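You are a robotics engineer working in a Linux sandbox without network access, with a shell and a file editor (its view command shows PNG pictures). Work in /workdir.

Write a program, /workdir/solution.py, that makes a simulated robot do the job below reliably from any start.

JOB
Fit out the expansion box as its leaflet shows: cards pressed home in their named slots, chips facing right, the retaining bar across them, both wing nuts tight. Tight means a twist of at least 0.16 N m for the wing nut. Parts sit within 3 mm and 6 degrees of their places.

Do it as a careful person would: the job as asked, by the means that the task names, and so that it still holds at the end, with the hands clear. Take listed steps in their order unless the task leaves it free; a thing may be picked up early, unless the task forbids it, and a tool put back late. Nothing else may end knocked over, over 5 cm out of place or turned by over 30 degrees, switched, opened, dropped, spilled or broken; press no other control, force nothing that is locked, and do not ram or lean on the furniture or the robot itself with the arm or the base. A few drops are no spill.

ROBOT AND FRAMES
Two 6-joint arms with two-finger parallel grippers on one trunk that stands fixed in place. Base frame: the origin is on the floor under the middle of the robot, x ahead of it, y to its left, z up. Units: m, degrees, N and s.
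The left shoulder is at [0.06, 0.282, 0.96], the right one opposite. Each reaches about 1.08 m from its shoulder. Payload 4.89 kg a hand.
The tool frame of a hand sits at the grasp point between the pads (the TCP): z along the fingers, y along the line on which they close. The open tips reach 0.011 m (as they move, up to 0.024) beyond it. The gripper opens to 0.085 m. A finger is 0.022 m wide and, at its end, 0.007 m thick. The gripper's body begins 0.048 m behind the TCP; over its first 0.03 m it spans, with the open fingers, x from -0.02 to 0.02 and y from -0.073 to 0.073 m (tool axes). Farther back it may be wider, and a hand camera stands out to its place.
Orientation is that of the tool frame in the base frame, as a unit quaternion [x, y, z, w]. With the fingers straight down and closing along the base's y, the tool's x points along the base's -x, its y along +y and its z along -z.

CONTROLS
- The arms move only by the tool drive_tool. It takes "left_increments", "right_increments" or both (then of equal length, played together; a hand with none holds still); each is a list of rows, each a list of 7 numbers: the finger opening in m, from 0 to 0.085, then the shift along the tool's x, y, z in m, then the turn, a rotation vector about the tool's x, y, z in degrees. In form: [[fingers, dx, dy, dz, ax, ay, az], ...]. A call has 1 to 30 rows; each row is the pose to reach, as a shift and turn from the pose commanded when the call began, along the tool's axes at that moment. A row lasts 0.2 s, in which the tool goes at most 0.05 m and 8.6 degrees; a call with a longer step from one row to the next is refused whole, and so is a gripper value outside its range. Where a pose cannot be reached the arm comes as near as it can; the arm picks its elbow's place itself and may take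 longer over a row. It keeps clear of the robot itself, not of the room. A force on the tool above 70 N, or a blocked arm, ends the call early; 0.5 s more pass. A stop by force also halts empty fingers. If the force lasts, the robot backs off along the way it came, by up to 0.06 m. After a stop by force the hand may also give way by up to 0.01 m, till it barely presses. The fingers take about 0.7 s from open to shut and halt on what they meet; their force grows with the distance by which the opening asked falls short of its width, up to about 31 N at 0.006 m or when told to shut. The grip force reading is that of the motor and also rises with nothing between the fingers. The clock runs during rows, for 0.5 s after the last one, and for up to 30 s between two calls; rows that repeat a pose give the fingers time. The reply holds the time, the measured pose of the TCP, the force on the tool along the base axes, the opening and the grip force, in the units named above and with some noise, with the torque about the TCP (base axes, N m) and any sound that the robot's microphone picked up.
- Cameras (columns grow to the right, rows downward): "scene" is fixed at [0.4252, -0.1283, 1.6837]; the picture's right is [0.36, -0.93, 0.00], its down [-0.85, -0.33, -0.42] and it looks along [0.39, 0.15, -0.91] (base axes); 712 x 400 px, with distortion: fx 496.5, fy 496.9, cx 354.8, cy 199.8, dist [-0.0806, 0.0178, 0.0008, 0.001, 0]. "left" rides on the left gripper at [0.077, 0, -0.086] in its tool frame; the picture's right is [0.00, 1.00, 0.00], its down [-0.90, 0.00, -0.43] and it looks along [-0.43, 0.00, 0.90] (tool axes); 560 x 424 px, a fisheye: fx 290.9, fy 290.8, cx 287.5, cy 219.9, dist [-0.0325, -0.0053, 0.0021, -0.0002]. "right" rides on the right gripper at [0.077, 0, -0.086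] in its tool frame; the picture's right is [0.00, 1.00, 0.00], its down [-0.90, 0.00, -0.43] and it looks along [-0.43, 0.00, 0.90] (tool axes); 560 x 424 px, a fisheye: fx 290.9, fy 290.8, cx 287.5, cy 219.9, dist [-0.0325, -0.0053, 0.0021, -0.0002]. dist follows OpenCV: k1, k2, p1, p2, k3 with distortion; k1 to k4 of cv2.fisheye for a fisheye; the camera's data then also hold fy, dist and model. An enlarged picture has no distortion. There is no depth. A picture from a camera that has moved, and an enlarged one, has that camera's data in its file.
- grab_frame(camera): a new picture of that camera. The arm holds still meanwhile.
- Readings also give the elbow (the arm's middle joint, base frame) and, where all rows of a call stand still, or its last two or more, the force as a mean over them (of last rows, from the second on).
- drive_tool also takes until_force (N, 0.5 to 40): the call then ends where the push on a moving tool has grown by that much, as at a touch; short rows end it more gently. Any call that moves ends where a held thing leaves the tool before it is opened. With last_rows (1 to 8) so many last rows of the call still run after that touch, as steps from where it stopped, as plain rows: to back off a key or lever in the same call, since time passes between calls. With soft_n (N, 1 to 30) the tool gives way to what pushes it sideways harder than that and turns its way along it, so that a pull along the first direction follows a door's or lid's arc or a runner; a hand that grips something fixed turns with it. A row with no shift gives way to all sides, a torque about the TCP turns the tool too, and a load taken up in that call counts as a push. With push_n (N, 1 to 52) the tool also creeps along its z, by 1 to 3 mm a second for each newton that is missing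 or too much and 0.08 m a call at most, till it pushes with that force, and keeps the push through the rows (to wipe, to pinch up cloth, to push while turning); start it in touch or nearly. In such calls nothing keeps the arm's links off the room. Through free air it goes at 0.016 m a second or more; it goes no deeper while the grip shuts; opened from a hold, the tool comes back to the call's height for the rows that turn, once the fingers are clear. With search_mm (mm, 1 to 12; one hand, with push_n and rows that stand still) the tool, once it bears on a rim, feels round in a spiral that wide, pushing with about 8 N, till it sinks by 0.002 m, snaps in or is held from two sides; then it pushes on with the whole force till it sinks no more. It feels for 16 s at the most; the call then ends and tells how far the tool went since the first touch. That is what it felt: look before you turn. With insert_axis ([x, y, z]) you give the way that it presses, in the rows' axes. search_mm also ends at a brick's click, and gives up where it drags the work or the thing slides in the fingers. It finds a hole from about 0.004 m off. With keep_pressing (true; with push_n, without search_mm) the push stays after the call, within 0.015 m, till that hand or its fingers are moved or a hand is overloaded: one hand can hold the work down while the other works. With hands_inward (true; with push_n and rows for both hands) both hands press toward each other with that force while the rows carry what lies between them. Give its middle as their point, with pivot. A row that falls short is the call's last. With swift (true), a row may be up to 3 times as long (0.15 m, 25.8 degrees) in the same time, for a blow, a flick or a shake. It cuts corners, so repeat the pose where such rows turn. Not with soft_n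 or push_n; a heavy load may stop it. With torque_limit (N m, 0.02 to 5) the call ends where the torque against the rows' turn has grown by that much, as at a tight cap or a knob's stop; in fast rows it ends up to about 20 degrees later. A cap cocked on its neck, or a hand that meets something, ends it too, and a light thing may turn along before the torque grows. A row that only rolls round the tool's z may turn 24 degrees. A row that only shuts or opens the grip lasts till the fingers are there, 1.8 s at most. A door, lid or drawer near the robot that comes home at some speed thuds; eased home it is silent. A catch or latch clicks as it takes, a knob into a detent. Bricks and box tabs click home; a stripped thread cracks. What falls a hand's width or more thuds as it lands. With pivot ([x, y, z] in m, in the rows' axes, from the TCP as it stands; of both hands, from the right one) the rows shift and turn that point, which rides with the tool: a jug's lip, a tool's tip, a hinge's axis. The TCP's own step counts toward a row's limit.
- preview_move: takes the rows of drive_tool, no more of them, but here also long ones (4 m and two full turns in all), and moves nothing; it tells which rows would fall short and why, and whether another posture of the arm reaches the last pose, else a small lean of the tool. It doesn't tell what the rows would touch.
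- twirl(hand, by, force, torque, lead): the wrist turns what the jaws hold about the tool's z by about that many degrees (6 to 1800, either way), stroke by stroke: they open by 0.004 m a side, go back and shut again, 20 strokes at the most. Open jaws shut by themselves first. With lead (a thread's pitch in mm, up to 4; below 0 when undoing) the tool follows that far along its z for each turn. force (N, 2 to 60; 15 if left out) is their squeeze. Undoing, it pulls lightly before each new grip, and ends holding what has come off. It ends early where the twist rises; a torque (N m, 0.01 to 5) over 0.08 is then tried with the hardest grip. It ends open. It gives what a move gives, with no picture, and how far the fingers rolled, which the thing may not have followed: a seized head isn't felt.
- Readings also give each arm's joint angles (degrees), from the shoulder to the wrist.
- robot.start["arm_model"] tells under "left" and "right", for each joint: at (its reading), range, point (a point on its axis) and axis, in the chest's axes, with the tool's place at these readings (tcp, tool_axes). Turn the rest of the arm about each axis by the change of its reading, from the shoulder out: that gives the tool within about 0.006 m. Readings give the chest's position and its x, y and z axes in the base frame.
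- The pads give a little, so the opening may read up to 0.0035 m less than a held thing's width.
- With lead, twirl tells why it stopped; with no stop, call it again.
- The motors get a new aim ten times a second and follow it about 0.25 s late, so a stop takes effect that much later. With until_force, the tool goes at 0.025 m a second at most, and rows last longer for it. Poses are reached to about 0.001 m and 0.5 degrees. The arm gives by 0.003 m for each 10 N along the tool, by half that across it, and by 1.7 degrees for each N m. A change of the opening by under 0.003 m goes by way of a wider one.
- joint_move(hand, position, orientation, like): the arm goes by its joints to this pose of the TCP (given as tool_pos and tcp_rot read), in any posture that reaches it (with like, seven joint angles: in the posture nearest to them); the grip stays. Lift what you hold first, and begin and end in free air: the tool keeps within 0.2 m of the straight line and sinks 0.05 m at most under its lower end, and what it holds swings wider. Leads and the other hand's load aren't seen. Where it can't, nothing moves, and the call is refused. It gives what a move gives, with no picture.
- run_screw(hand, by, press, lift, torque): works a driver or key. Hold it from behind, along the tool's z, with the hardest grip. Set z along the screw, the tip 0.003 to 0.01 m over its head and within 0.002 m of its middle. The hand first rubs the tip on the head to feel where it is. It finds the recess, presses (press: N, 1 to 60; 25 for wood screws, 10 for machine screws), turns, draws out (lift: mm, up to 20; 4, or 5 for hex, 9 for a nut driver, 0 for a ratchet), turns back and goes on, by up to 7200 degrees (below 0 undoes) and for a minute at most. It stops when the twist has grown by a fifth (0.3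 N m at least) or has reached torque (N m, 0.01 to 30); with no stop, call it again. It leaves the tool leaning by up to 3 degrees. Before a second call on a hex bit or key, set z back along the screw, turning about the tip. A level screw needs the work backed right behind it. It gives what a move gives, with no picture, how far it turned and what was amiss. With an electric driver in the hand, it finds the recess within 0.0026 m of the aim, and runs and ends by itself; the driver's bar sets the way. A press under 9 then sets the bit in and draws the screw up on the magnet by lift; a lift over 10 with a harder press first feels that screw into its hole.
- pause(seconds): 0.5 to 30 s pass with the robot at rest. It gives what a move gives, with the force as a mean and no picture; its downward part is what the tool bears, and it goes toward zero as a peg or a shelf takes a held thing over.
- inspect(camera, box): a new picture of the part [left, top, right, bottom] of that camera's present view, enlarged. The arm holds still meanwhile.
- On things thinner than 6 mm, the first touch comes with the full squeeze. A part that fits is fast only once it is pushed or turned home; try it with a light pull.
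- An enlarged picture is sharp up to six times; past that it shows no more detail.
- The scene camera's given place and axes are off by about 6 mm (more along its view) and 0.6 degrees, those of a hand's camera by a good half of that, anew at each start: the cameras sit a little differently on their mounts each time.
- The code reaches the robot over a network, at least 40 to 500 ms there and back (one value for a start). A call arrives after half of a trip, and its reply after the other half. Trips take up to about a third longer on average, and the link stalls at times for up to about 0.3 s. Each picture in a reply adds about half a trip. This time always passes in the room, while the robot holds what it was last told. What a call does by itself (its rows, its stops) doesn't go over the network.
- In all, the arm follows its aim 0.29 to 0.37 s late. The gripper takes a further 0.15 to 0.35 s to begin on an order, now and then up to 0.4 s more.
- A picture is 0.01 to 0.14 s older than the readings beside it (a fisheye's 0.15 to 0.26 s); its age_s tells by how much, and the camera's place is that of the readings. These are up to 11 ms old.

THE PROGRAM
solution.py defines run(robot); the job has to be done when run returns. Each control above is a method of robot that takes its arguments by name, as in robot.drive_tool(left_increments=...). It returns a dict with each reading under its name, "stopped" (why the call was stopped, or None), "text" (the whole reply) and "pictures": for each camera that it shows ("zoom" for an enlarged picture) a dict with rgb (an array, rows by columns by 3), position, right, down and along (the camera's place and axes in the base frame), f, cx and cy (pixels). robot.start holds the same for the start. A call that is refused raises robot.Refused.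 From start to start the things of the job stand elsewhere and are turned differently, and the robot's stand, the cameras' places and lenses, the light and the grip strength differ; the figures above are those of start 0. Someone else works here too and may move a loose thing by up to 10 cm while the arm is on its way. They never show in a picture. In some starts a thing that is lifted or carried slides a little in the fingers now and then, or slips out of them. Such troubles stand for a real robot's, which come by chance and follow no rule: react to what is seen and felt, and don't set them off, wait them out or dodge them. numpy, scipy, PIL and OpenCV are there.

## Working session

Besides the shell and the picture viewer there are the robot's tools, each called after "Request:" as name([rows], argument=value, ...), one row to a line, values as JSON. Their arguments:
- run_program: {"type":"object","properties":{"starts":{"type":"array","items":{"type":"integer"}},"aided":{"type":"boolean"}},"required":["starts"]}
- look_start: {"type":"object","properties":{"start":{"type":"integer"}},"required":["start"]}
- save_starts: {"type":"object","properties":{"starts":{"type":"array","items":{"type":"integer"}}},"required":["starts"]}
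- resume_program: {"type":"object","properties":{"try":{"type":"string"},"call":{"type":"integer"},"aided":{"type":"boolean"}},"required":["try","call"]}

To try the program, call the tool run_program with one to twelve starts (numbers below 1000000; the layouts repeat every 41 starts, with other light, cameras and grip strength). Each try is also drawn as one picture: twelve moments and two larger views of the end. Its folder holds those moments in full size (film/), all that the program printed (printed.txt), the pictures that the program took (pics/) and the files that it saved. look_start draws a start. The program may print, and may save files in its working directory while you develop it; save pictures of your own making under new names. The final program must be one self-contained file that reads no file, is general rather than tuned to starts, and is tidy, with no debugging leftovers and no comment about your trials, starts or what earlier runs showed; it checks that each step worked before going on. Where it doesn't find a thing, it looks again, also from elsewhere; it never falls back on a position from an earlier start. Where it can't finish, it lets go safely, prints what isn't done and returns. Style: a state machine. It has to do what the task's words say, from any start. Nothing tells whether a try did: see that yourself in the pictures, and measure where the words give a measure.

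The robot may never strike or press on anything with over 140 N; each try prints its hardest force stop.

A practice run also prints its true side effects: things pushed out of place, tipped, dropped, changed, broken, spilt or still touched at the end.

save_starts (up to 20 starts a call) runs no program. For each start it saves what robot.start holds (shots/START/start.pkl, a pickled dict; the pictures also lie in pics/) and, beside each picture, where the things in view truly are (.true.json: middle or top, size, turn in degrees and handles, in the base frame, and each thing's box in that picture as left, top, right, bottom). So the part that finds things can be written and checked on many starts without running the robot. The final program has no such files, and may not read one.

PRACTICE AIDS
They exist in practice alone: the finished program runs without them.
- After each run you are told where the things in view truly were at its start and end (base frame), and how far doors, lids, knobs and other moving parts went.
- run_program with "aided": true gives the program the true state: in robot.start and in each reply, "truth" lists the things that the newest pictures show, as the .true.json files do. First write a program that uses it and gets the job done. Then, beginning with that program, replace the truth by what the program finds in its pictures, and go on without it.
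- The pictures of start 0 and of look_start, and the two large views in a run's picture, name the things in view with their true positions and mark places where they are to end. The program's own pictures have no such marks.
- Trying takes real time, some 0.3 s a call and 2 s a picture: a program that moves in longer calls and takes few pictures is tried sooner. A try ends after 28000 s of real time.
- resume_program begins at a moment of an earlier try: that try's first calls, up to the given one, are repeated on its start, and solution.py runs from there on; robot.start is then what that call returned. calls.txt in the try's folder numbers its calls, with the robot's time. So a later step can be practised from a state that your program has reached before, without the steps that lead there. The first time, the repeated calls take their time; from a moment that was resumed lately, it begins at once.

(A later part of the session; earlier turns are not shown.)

View /workdir/view/sc0.png

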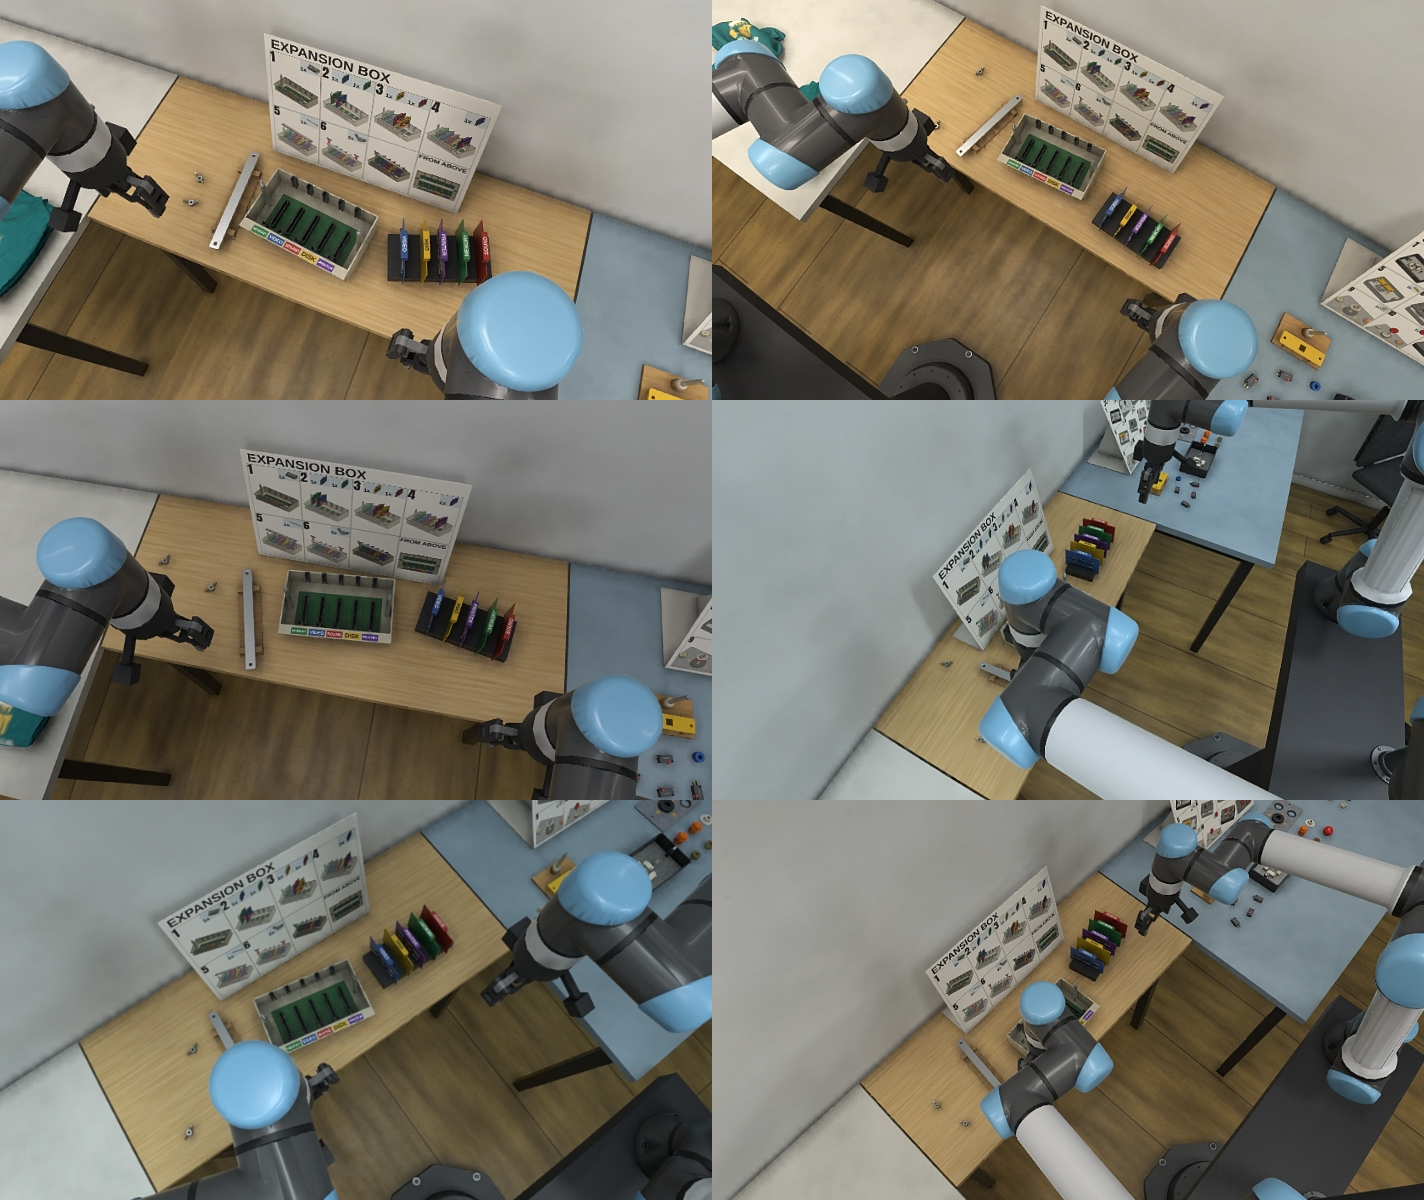

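```bash
cd /workdir; python3 -c "
from PIL import Image
import pickle
im=Image.new('RGB',(712*2,400*4))
for i,s in enumerate([6,7,13,15,18,22,28,33]):
    im.paste(Image.fromarray(pickle.load(open(f'shots/{s}/start.pkl','rb'))['pictures']['scene']['rgb']),((i%2)*712,(i//2)*400))
im.save(f'view/a.png')
"
```

```text
(no output)
```

View /workdir/view/a.png

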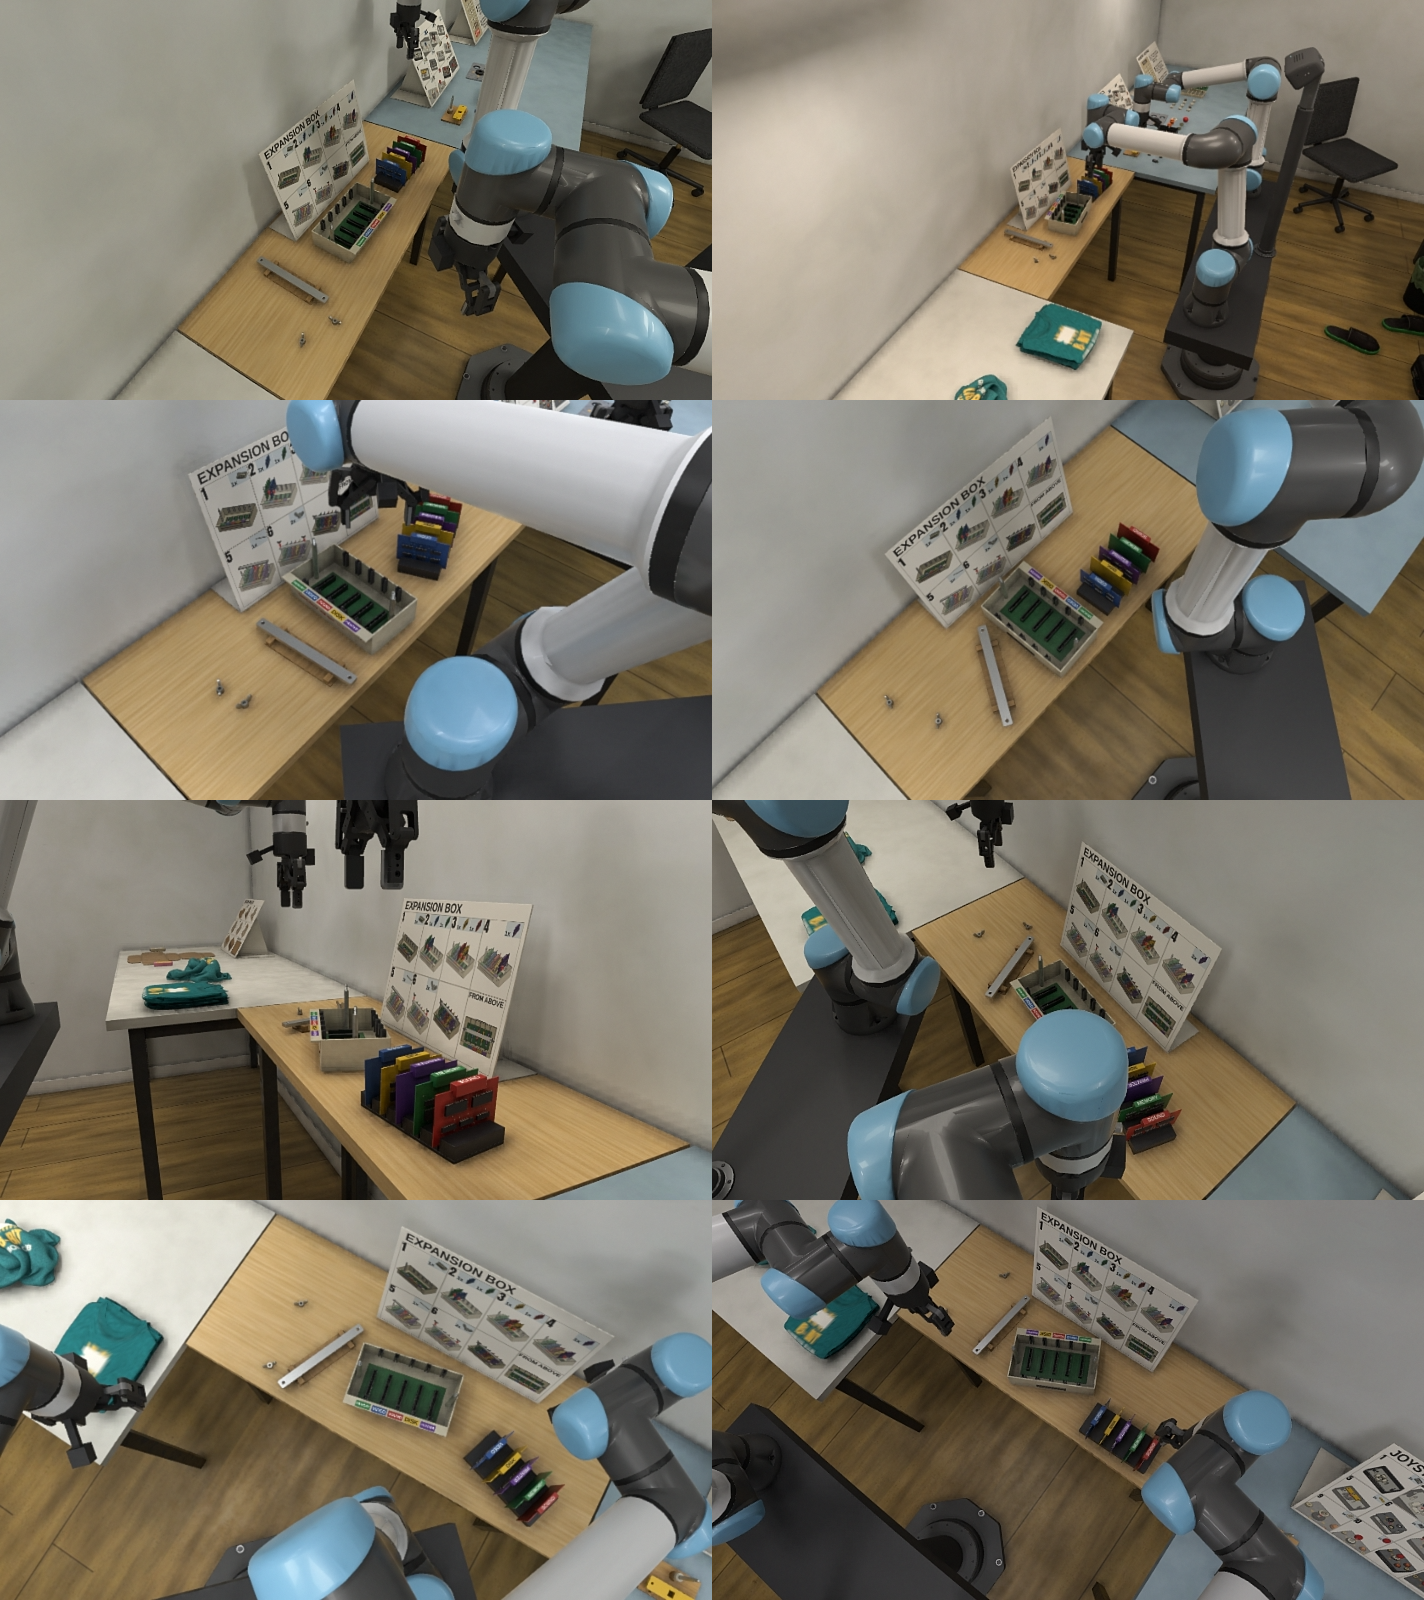

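```bash
cd /workdir; cat > solution.py <<'E'
import numpy as np
from PIL import Image
def run(robot):
    def z(cam, box, name):
        r = robot.inspect(camera=cam, box=box)
        p = r['pictures']['zoom']
        print(name, {k:(v if k!='rgb' else v.shape) for k,v in p.items()}, r['time_s'])
        print(r['text'])
        Image.fromarray(p['rgb']).save(name+'.png')
    if robot.start['pictures']['scene']['position'][2] > 1.5:
        z('scene',[260,30,380,130],'l1')
        z('scene',[360,60,505,160],'l2')
        z('scene',[260,100,380,190],'l3')
        z('scene',[360,130,490,220],'l4')
        z('scene',[235,165,385,285],'box')
        z('scene',[380,210,500,295],'cards')
        z('scene',[175,160,235,215],'nuts')
    else:
        z('scene',[390,95,470,180],'l1')
        z('scene',[455,95,535,185],'l2')
        z('scene',[380,160,460,250],'l3')
        z('scene',[440,175,520,275],'l4')
        z('scene',[275,175,400,280],'box')
        z('scene',[355,240,510,370],'cards')
E
```

```text
(no output)
```

Request:
run_program(starts=[0,18])

```text
start 0: the program crashed; ended at 0 s after 1 calls; force stops 0; side effects: none; picture: runs/003_start0/film.png
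truly, at the start (base frame, m): expansion box middle [0.739, 0.086, 0.8], turned -97.0 degrees; retaining bar middle [0.744, 0.257, 0.759], turned 5.0 degrees; memory card middle [0.787, -0.206, 0.788], turned -70.0 degrees; video card middle [0.75, -0.103, 0.788], turned 110.0 degrees; sound card middle [0.799, -0.24, 0.788], turned -70.0 degrees; disk card middle [0.763, -0.139, 0.788], turned -70.0 degrees; printer card middle [0.774, -0.17, 0.788], turned 110.0 degrees; wing nut middle [0.706, 0.346, 0.748], turned -75.0 degrees; wing nut middle [0.763, 0.357, 0.748], turned 61.0 degrees; bar rest middle [0.744, 0.257, 0.747], turned -85.0 degrees; card holder middle [0.775, -0.171, 0.752], turned -70.0 degrees
truly, at the end (base frame, m): expansion box middle [0.739, 0.086, 0.8], turned -97.0 degrees; retaining bar middle [0.744, 0.257, 0.759], turned 5.0 degrees; memory card middle [0.787, -0.206, 0.788], turned -70.0 degrees; video card middle [0.75, -0.103, 0.788], turned 110.0 degrees; sound card middle [0.799, -0.24, 0.788], turned -70.0 degrees; disk card middle [0.763, -0.139, 0.788], turned -70.0 degrees; printer card middle [0.774, -0.17, 0.788], turned 110.0 degrees; wing nut middle [0.706, 0.346, 0.748], turned -75.0 degrees; wing nut middle [0.763, 0.357, 0.748], turned 61.0 degrees; bar rest middle [0.744, 0.257, 0.747], turned -85.0 degrees; card holder middle [0.775, -0.171, 0.752], turned -70.0 degrees
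Traceback (most recent call last):
  File "solution.py", line 11, in run
    z('scene',[260,30,380,130],'l1')
    ~^^^^^^^^^^^^^^^^^^^^^^^^^^^^^^^
  File "solution.py", line 7, in z
    print(name, {k:(v if k!='rgb' else v.shape) for k,v in p.items()}, r['time_s'])
                                                                       ~^^^^^^^^^^
KeyError: 'time_s'

start 18: the program crashed; ended at 0 s after 1 calls; force stops 0; side effects: none; picture: runs/003_start18/film.png
truly, at the start (base frame, m): expansion box middle [0.731, 0.088, 0.8], turned -109.0 degrees; retaining bar middle [0.764, 0.286, 0.759], turned 11.0 degrees; memory card middle [0.719, -0.282, 0.788], turned -81.0 degrees; video card middle [0.701, -0.173, 0.788], turned 99.0 degrees; sound card middle [0.724, -0.317, 0.788], turned -81.0 degrees; disk card middle [0.707, -0.211, 0.788], turned -81.0 degrees; printer card middle [0.712, -0.244, 0.788], turned 99.0 degrees; wing nut middle [0.738, 0.412, 0.748], turned 88.0 degrees; wing nut middle [0.863, 0.442, 0.748], turned -79.0 degrees; bar rest middle [0.764, 0.286, 0.747], turned -79.0 degrees; card holder middle [0.712, -0.245, 0.752], turned -81.0 degrees; expansion box leaflet middle [0.94, 0.043, 0.889], turned -90.0 degrees; microswitch middle [0.533, -0.589, 0.745], turned 70.0 degrees
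truly, at the end (base frame, m): expansion box middle [0.731, 0.088, 0.8], turned -109.0 degrees; retaining bar middle [0.764, 0.286, 0.759], turned 11.0 degrees; memory card middle [0.719, -0.282, 0.788], turned -81.0 degrees; video card middle [0.701, -0.173, 0.788], turned 99.0 degrees; sound card middle [0.724, -0.317, 0.788], turned -81.0 degrees; disk card middle [0.707, -0.211, 0.788], turned -81.0 degrees; printer card middle [0.712, -0.244, 0.788], turned 99.0 degrees; wing nut middle [0.738, 0.412, 0.748], turned 88.0 degrees; wing nut middle [0.863, 0.442, 0.748], turned -79.0 degrees; bar rest middle [0.764, 0.286, 0.747], turned -79.0 degrees; card holder middle [0.712, -0.245, 0.752], turned -81.0 degrees; expansion box leaflet middle [0.94, 0.043, 0.889], turned -90.0 degrees; microswitch middle [0.533, -0.589, 0.745], turned 70.0 degrees
Traceback (most recent call last):
  File "solution.py", line 19, in run
    z('scene',[390,95,470,180],'l1')
    ~^^^^^^^^^^^^^^^^^^^^^^^^^^^^^^^
  File "solution.py", line 7, in z
    print(name, {k:(v if k!='rgb' else v.shape) for k,v in p.items()}, r['time_s'])
                                                                       ~^^^^^^^^^^
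KeyError: 'time_s'
```

```bash
cd /workdir; sed -i "s/, r\['time_s'\])/, list(r))/" solution.py
```

```text
(no output)
```

Request:
run_program(starts=[0,18])

```text
start 0: the program ran to its end; ended at 3 s after 7 calls; force stops 0; side effects: none; picture: runs/004_start0/film.png
truly, at the start (base frame, m): expansion box middle [0.739, 0.086, 0.8], turned -97.0 degrees; retaining bar middle [0.744, 0.257, 0.759], turned 5.0 degrees; memory card middle [0.787, -0.206, 0.788], turned -70.0 degrees; video card middle [0.75, -0.103, 0.788], turned 110.0 degrees; sound card middle [0.799, -0.24, 0.788], turned -70.0 degrees; disk card middle [0.763, -0.139, 0.788], turned -70.0 degrees; printer card middle [0.774, -0.17, 0.788], turned 110.0 degrees; wing nut middle [0.706, 0.346, 0.748], turned -75.0 degrees; wing nut middle [0.763, 0.357, 0.748], turned 61.0 degrees; bar rest middle [0.744, 0.257, 0.747], turned -85.0 degrees; card holder middle [0.775, -0.171, 0.752], turned -70.0 degrees
truly, at the end (base frame, m): expansion box middle [0.739, 0.086, 0.8], turned -97.0 degrees; retaining bar middle [0.744, 0.257, 0.759], turned 5.0 degrees; memory card middle [0.787, -0.206, 0.788], turned -70.0 degrees; video card middle [0.75, -0.103, 0.788], turned 110.0 degrees; sound card middle [0.799, -0.24, 0.788], turned -70.0 degrees; disk card middle [0.763, -0.139, 0.788], turned -70.0 degrees; printer card middle [0.774, -0.17, 0.788], turned 110.0 degrees; wing nut middle [0.706, 0.346, 0.748], turned -75.0 degrees; wing nut middle [0.763, 0.357, 0.748], turned 61.0 degrees; bar rest middle [0.744, 0.257, 0.747], turned -85.0 degrees; card holder middle [0.775, -0.171, 0.752], turned -70.0 degrees
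.045, 'rgb': (398, 712, 3)} ['stopped', 'text', '3.89 times; it has an f, cx and cy of its own', 'pictures']
3.89 times; it has an f, cx and cy of its own
l2 {'position': array([ 0.4252, -0.1283,  1.6837]), 'right': array([ 0.3602, -0.9329,  0.    ]), 'down': array([-0.8472, -0.3271, -0.4186]), 'along': array([ 0.3905,  0.1508, -0.9082]), 'f': 1938.1, 'cx': 48.7, 'cy': 553.0, 'age_s': 0.042, 'rgb': (398, 712, 3)} ['stopped', 'text', '3.90 times; it has an f, cx and cy of its own', 'pictures']
3.90 times; it has an f, cx and cy of its own
l3 {'position': array([ 0.4252, -0.1283,  1.6837]), 'right': array([ 0.3602, -0.9329,  0.    ]), 'down': array([-0.8472, -0.3271, -0.4186]), 'along': array([ 0.3905,  0.1508, -0.9082]), 'f': 2178.8, 'cx': 510.0, 'cy': 440.7, 'age_s': 0.042, 'rgb': (398, 712, 3)} ['stopped', 'text', '4.39 times; it has an f, cx and cy of its own', 'pictures']
4.39 times; it has an f, cx and cy of its own
l4 {'position': array([ 0.4252, -0.1283,  1.6837]), 'right': array([ 0.3602, -0.9329,  0.    ]), 'down': array([-0.8472, -0.3271, -0.4186]), 'along': array([ 0.3905,  0.1508, -0.9082]), 'f': 2180.8, 'cx': 45.4, 'cy': 308.4, 'age_s': 0.041, 'rgb': (398, 712, 3)} ['stopped', 'text', '4.39 times; it has an f, cx and cy of its own', 'pictures']
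4.39 times; it has an f, cx and cy of its own
box {'position': array([ 0.4252, -0.1283,  1.6837]), 'right': array([ 0.3602, -0.9329,  0.    ]), 'down': array([-0.8472, -0.3271, -0.4186]), 'along': array([ 0.3905,  0.1508, -0.9082]), 'f': 1635.6, 'cx': 504.9, 'cy': 115.4, 'age_s': 0.031, 'rgb': (398, 712, 3)} ['stopped', 'text', '3.29 times; it has an f, cx and cy of its own', 'pictures']
3.29 times; it has an f, cx and cy of its own
cards {'position': array([ 0.4252, -0.1283,  1.6837]), 'right': array([ 0.3602, -0.9329,  0.    ]), 'down': array([-0.8472, -0.3271, -0.4186]), 'along': array([ 0.3905,  0.1508, -0.9082]), 'f': 2304.5, 'cx': -42.6, 'cy': -47.6, 'age_s': 0.024, 'rgb': (398, 712, 3)} ['stopped', 'text', '4.64 times; it has an f, cx and cy of its own', 'pictures']
4.64 times; it has an f, cx and cy of its own
nuts {'position': array([ 0.4252, -0.1283,  1.6837]), 'right': array([ 0.3602, -0.9329,  0.    ]), 'down': array([-0.8472, -0.3271, -0.4186]), 'along': array([ 0.3905,  0.1508, -0.9082]), 'f': 3546.8, 'cx': 1436.3, 'cy': 288.0, 'age_s': 0.031, 'rgb': (398, 712, 3)} ['stopped', 'text', '7.14 times; it has an f, cx and cy of its own', 'pictures']
7.14 times; it has an f, cx and cy of its own

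start 18: the program ran to its end; ended at 2 s after 6 calls; force stops 0; side effects: none; picture: runs/004_start18/film.png
truly, at the start (base frame, m): expansion box middle [0.731, 0.088, 0.8], turned -109.0 degrees; retaining bar middle [0.764, 0.286, 0.759], turned 11.0 degrees; memory card middle [0.719, -0.282, 0.788], turned -81.0 degrees; video card middle [0.701, -0.173, 0.788], turned 99.0 degrees; sound card middle [0.724, -0.317, 0.788], turned -81.0 degrees; disk card middle [0.707, -0.211, 0.788], turned -81.0 degrees; printer card middle [0.712, -0.244, 0.788], turned 99.0 degrees; wing nut middle [0.738, 0.412, 0.748], turned 88.0 degrees; wing nut middle [0.863, 0.442, 0.748], turned -79.0 degrees; bar rest middle [0.764, 0.286, 0.747], turned -79.0 degrees; card holder middle [0.712, -0.245, 0.752], turned -81.0 degrees; expansion box leaflet middle [0.94, 0.043, 0.889], turned -90.0 degrees; microswitch middle [0.533, -0.589, 0.745], turned 70.0 degrees
truly, at the end (base frame, m): expansion box middle [0.731, 0.088, 0.8], turned -109.0 degrees; retaining bar middle [0.764, 0.286, 0.759], turned 11.0 degrees; memory card middle [0.719, -0.282, 0.788], turned -81.0 degrees; video card middle [0.701, -0.173, 0.788], turned 99.0 degrees; sound card middle [0.724, -0.317, 0.788], turned -81.0 degrees; disk card middle [0.707, -0.211, 0.788], turned -81.0 degrees; printer card middle [0.712, -0.244, 0.788], turned 99.0 degrees; wing nut middle [0.738, 0.412, 0.748], turned 88.0 degrees; wing nut middle [0.863, 0.442, 0.748], turned -79.0 degrees; bar rest middle [0.764, 0.286, 0.747], turned -79.0 degrees; card holder middle [0.712, -0.245, 0.752], turned -81.0 degrees; expansion box leaflet middle [0.94, 0.043, 0.889], turned -90.0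 degrees; microswitch middle [0.533, -0.589, 0.745], turned 70.0 degrees
l1 {'position': array([ 0.3667, -0.7863,  1.0646]), 'right': array([ 0.911 , -0.4123,  0.    ]), 'down': array([-0.0906, -0.2003, -0.9755]), 'along': array([ 0.4022,  0.8888, -0.2198]), 'f': 2302.2, 'cx': 5.3, 'cy': 489.3, 'age_s': 0.108, 'rgb': (398, 712, 3)} ['stopped', 'text', '4.64 times; it has an f, cx and cy of its own', 'pictures']
4.64 times; it has an f, cx and cy of its own
l2 {'position': array([ 0.3667, -0.7863,  1.0646]), 'right': array([ 0.911 , -0.4123,  0.    ]), 'down': array([-0.0906, -0.2003, -0.9755]), 'along': array([ 0.4022,  0.8888, -0.2198]), 'f': 2160.5, 'cx': -260.1, 'cy': 462.1, 'age_s': 0.051, 'rgb': (398, 712, 3)} ['stopped', 'text', '4.35 times; it has an f, cx and cy of its own', 'pictures']
4.35 times; it has an f, cx and cy of its own
l3 {'position': array([ 0.3667, -0.7863,  1.0646]), 'right': array([ 0.911 , -0.4123,  0.    ]), 'down': array([-0.0906, -0.2003, -0.9755]), 'along': array([ 0.4022,  0.8888, -0.2198]), 'f': 2187.0, 'cx': 67.9, 'cy': 176.1, 'age_s': 0.089, 'rgb': (398, 712, 3)} ['stopped', 'text', '4.40 times; it has an f, cx and cy of its own', 'pictures']
4.40 times; it has an f, cx and cy of its own
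l4 {'position': array([ 0.3667, -0.7863,  1.0646]), 'right': array([ 0.911 , -0.4123,  0.    ]), 'down': array([-0.0906, -0.2003, -0.9755]), 'along': array([ 0.4022,  0.8888, -0.2198]), 'f': 1957.8, 'cx': -141.1, 'cy': 98.8, 'age_s': 0.059, 'rgb': (398, 712, 3)} ['stopped', 'text', '3.94 times; it has an f, cx and cy of its own', 'pictures']
3.94 times; it has an f, cx and cy of its own
box {'position': array([ 0.3667, -0.7863,  1.0646]), 'right': array([ 0.911 , -0.4123,  0.    ]), 'down': array([-0.0906, -0.2003, -0.9755]), 'along': array([ 0.4022,  0.8888, -0.2198]), 'f': 1873.8, 'cx': 421.7, 'cy': 93.9, 'age_s': 0.05, 'rgb': (398, 712, 3)} ['stopped', 'text', '3.77 times; it has an f, cx and cy of its own', 'pictures']
3.77 times; it has an f, cx and cy of its own
cards {'position': array([ 0.3667, -0.7863,  1.0646]), 'right': array([ 0.911 , -0.4123,  0.    ]), 'down': array([-0.0906, -0.2003, -0.9755]), 'along': array([ 0.4022,  0.8888, -0.2198]), 'f': 1489.4, 'cx': 119.4, 'cy': -120.5, 'age_s': 0.083, 'rgb': (398, 712, 3)} ['stopped', 'text', '3.00 times; it has an f, cx and cy of its own', 'pictures']
3.00 times; it has an f, cx and cy of its own
```

```bash
cd /workdir; ls runs/004_start0 runs/004_start0/*/; cat > mont.py <<'E'
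import sys
from PIL import Image
def mont(files, out, cols=2, scale=1.0):
    ims=[Image.open(f).convert('RGB') for f in files]
    if scale!=1: ims=[i.resize((int(i.width*scale),int(i.height*scale)),Image.LANCZOS) for i in ims]
    w=max(i.width for i in ims);h=max(i.height for i in ims)
    rows=(len(ims)+cols-1)//cols
    m=Image.new('RGB',(w*cols,h*rows))
    for k,i in enumerate(ims): m.paste(i,((k%cols)*w,(k//cols)*h))
    m.save(out)
if __name__=='__main__':
    mont(sys.argv[4:],sys.argv[1],int(sys.argv[2]),float(sys.argv[3]))
E
python3 mont.py view/a.png 2 1 runs/004_start0/{l1,l2,l3,l4,box,cards,nuts}.png;python3 mont.py view/b.png 2 1 runs/004_start18/{l1,l2,l3,l4,box,cards}.png
```

```text
runs/004_start0:
box.png
calls.txt
cards.png
film
film.png
l1.png
l2.png
l3.png
l4.png
nuts.png
pics
printed.txt
solution.py

runs/004_start0/film/:
00_0s.png
01_0s.png
02_0s.png
03_0s.png
04_0s.png
05_0s.png
06_3s.png
07_3s.png
08_3s.png
09_3s.png
10_3s.png
11_3s.png

runs/004_start0/pics/:
000_left.json
000_left.png
000_right.json
000_right.png
000_scene.json
000_scene.png
001_zoom.json
001_zoom.png
002_zoom.json
002_zoom.png
003_zoom.json
003_zoom.png
004_zoom.json
004_zoom.png
005_zoom.json
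005_zoom.png
006_zoom.json
006_zoom.png
007_zoom.json
007_zoom.png
```

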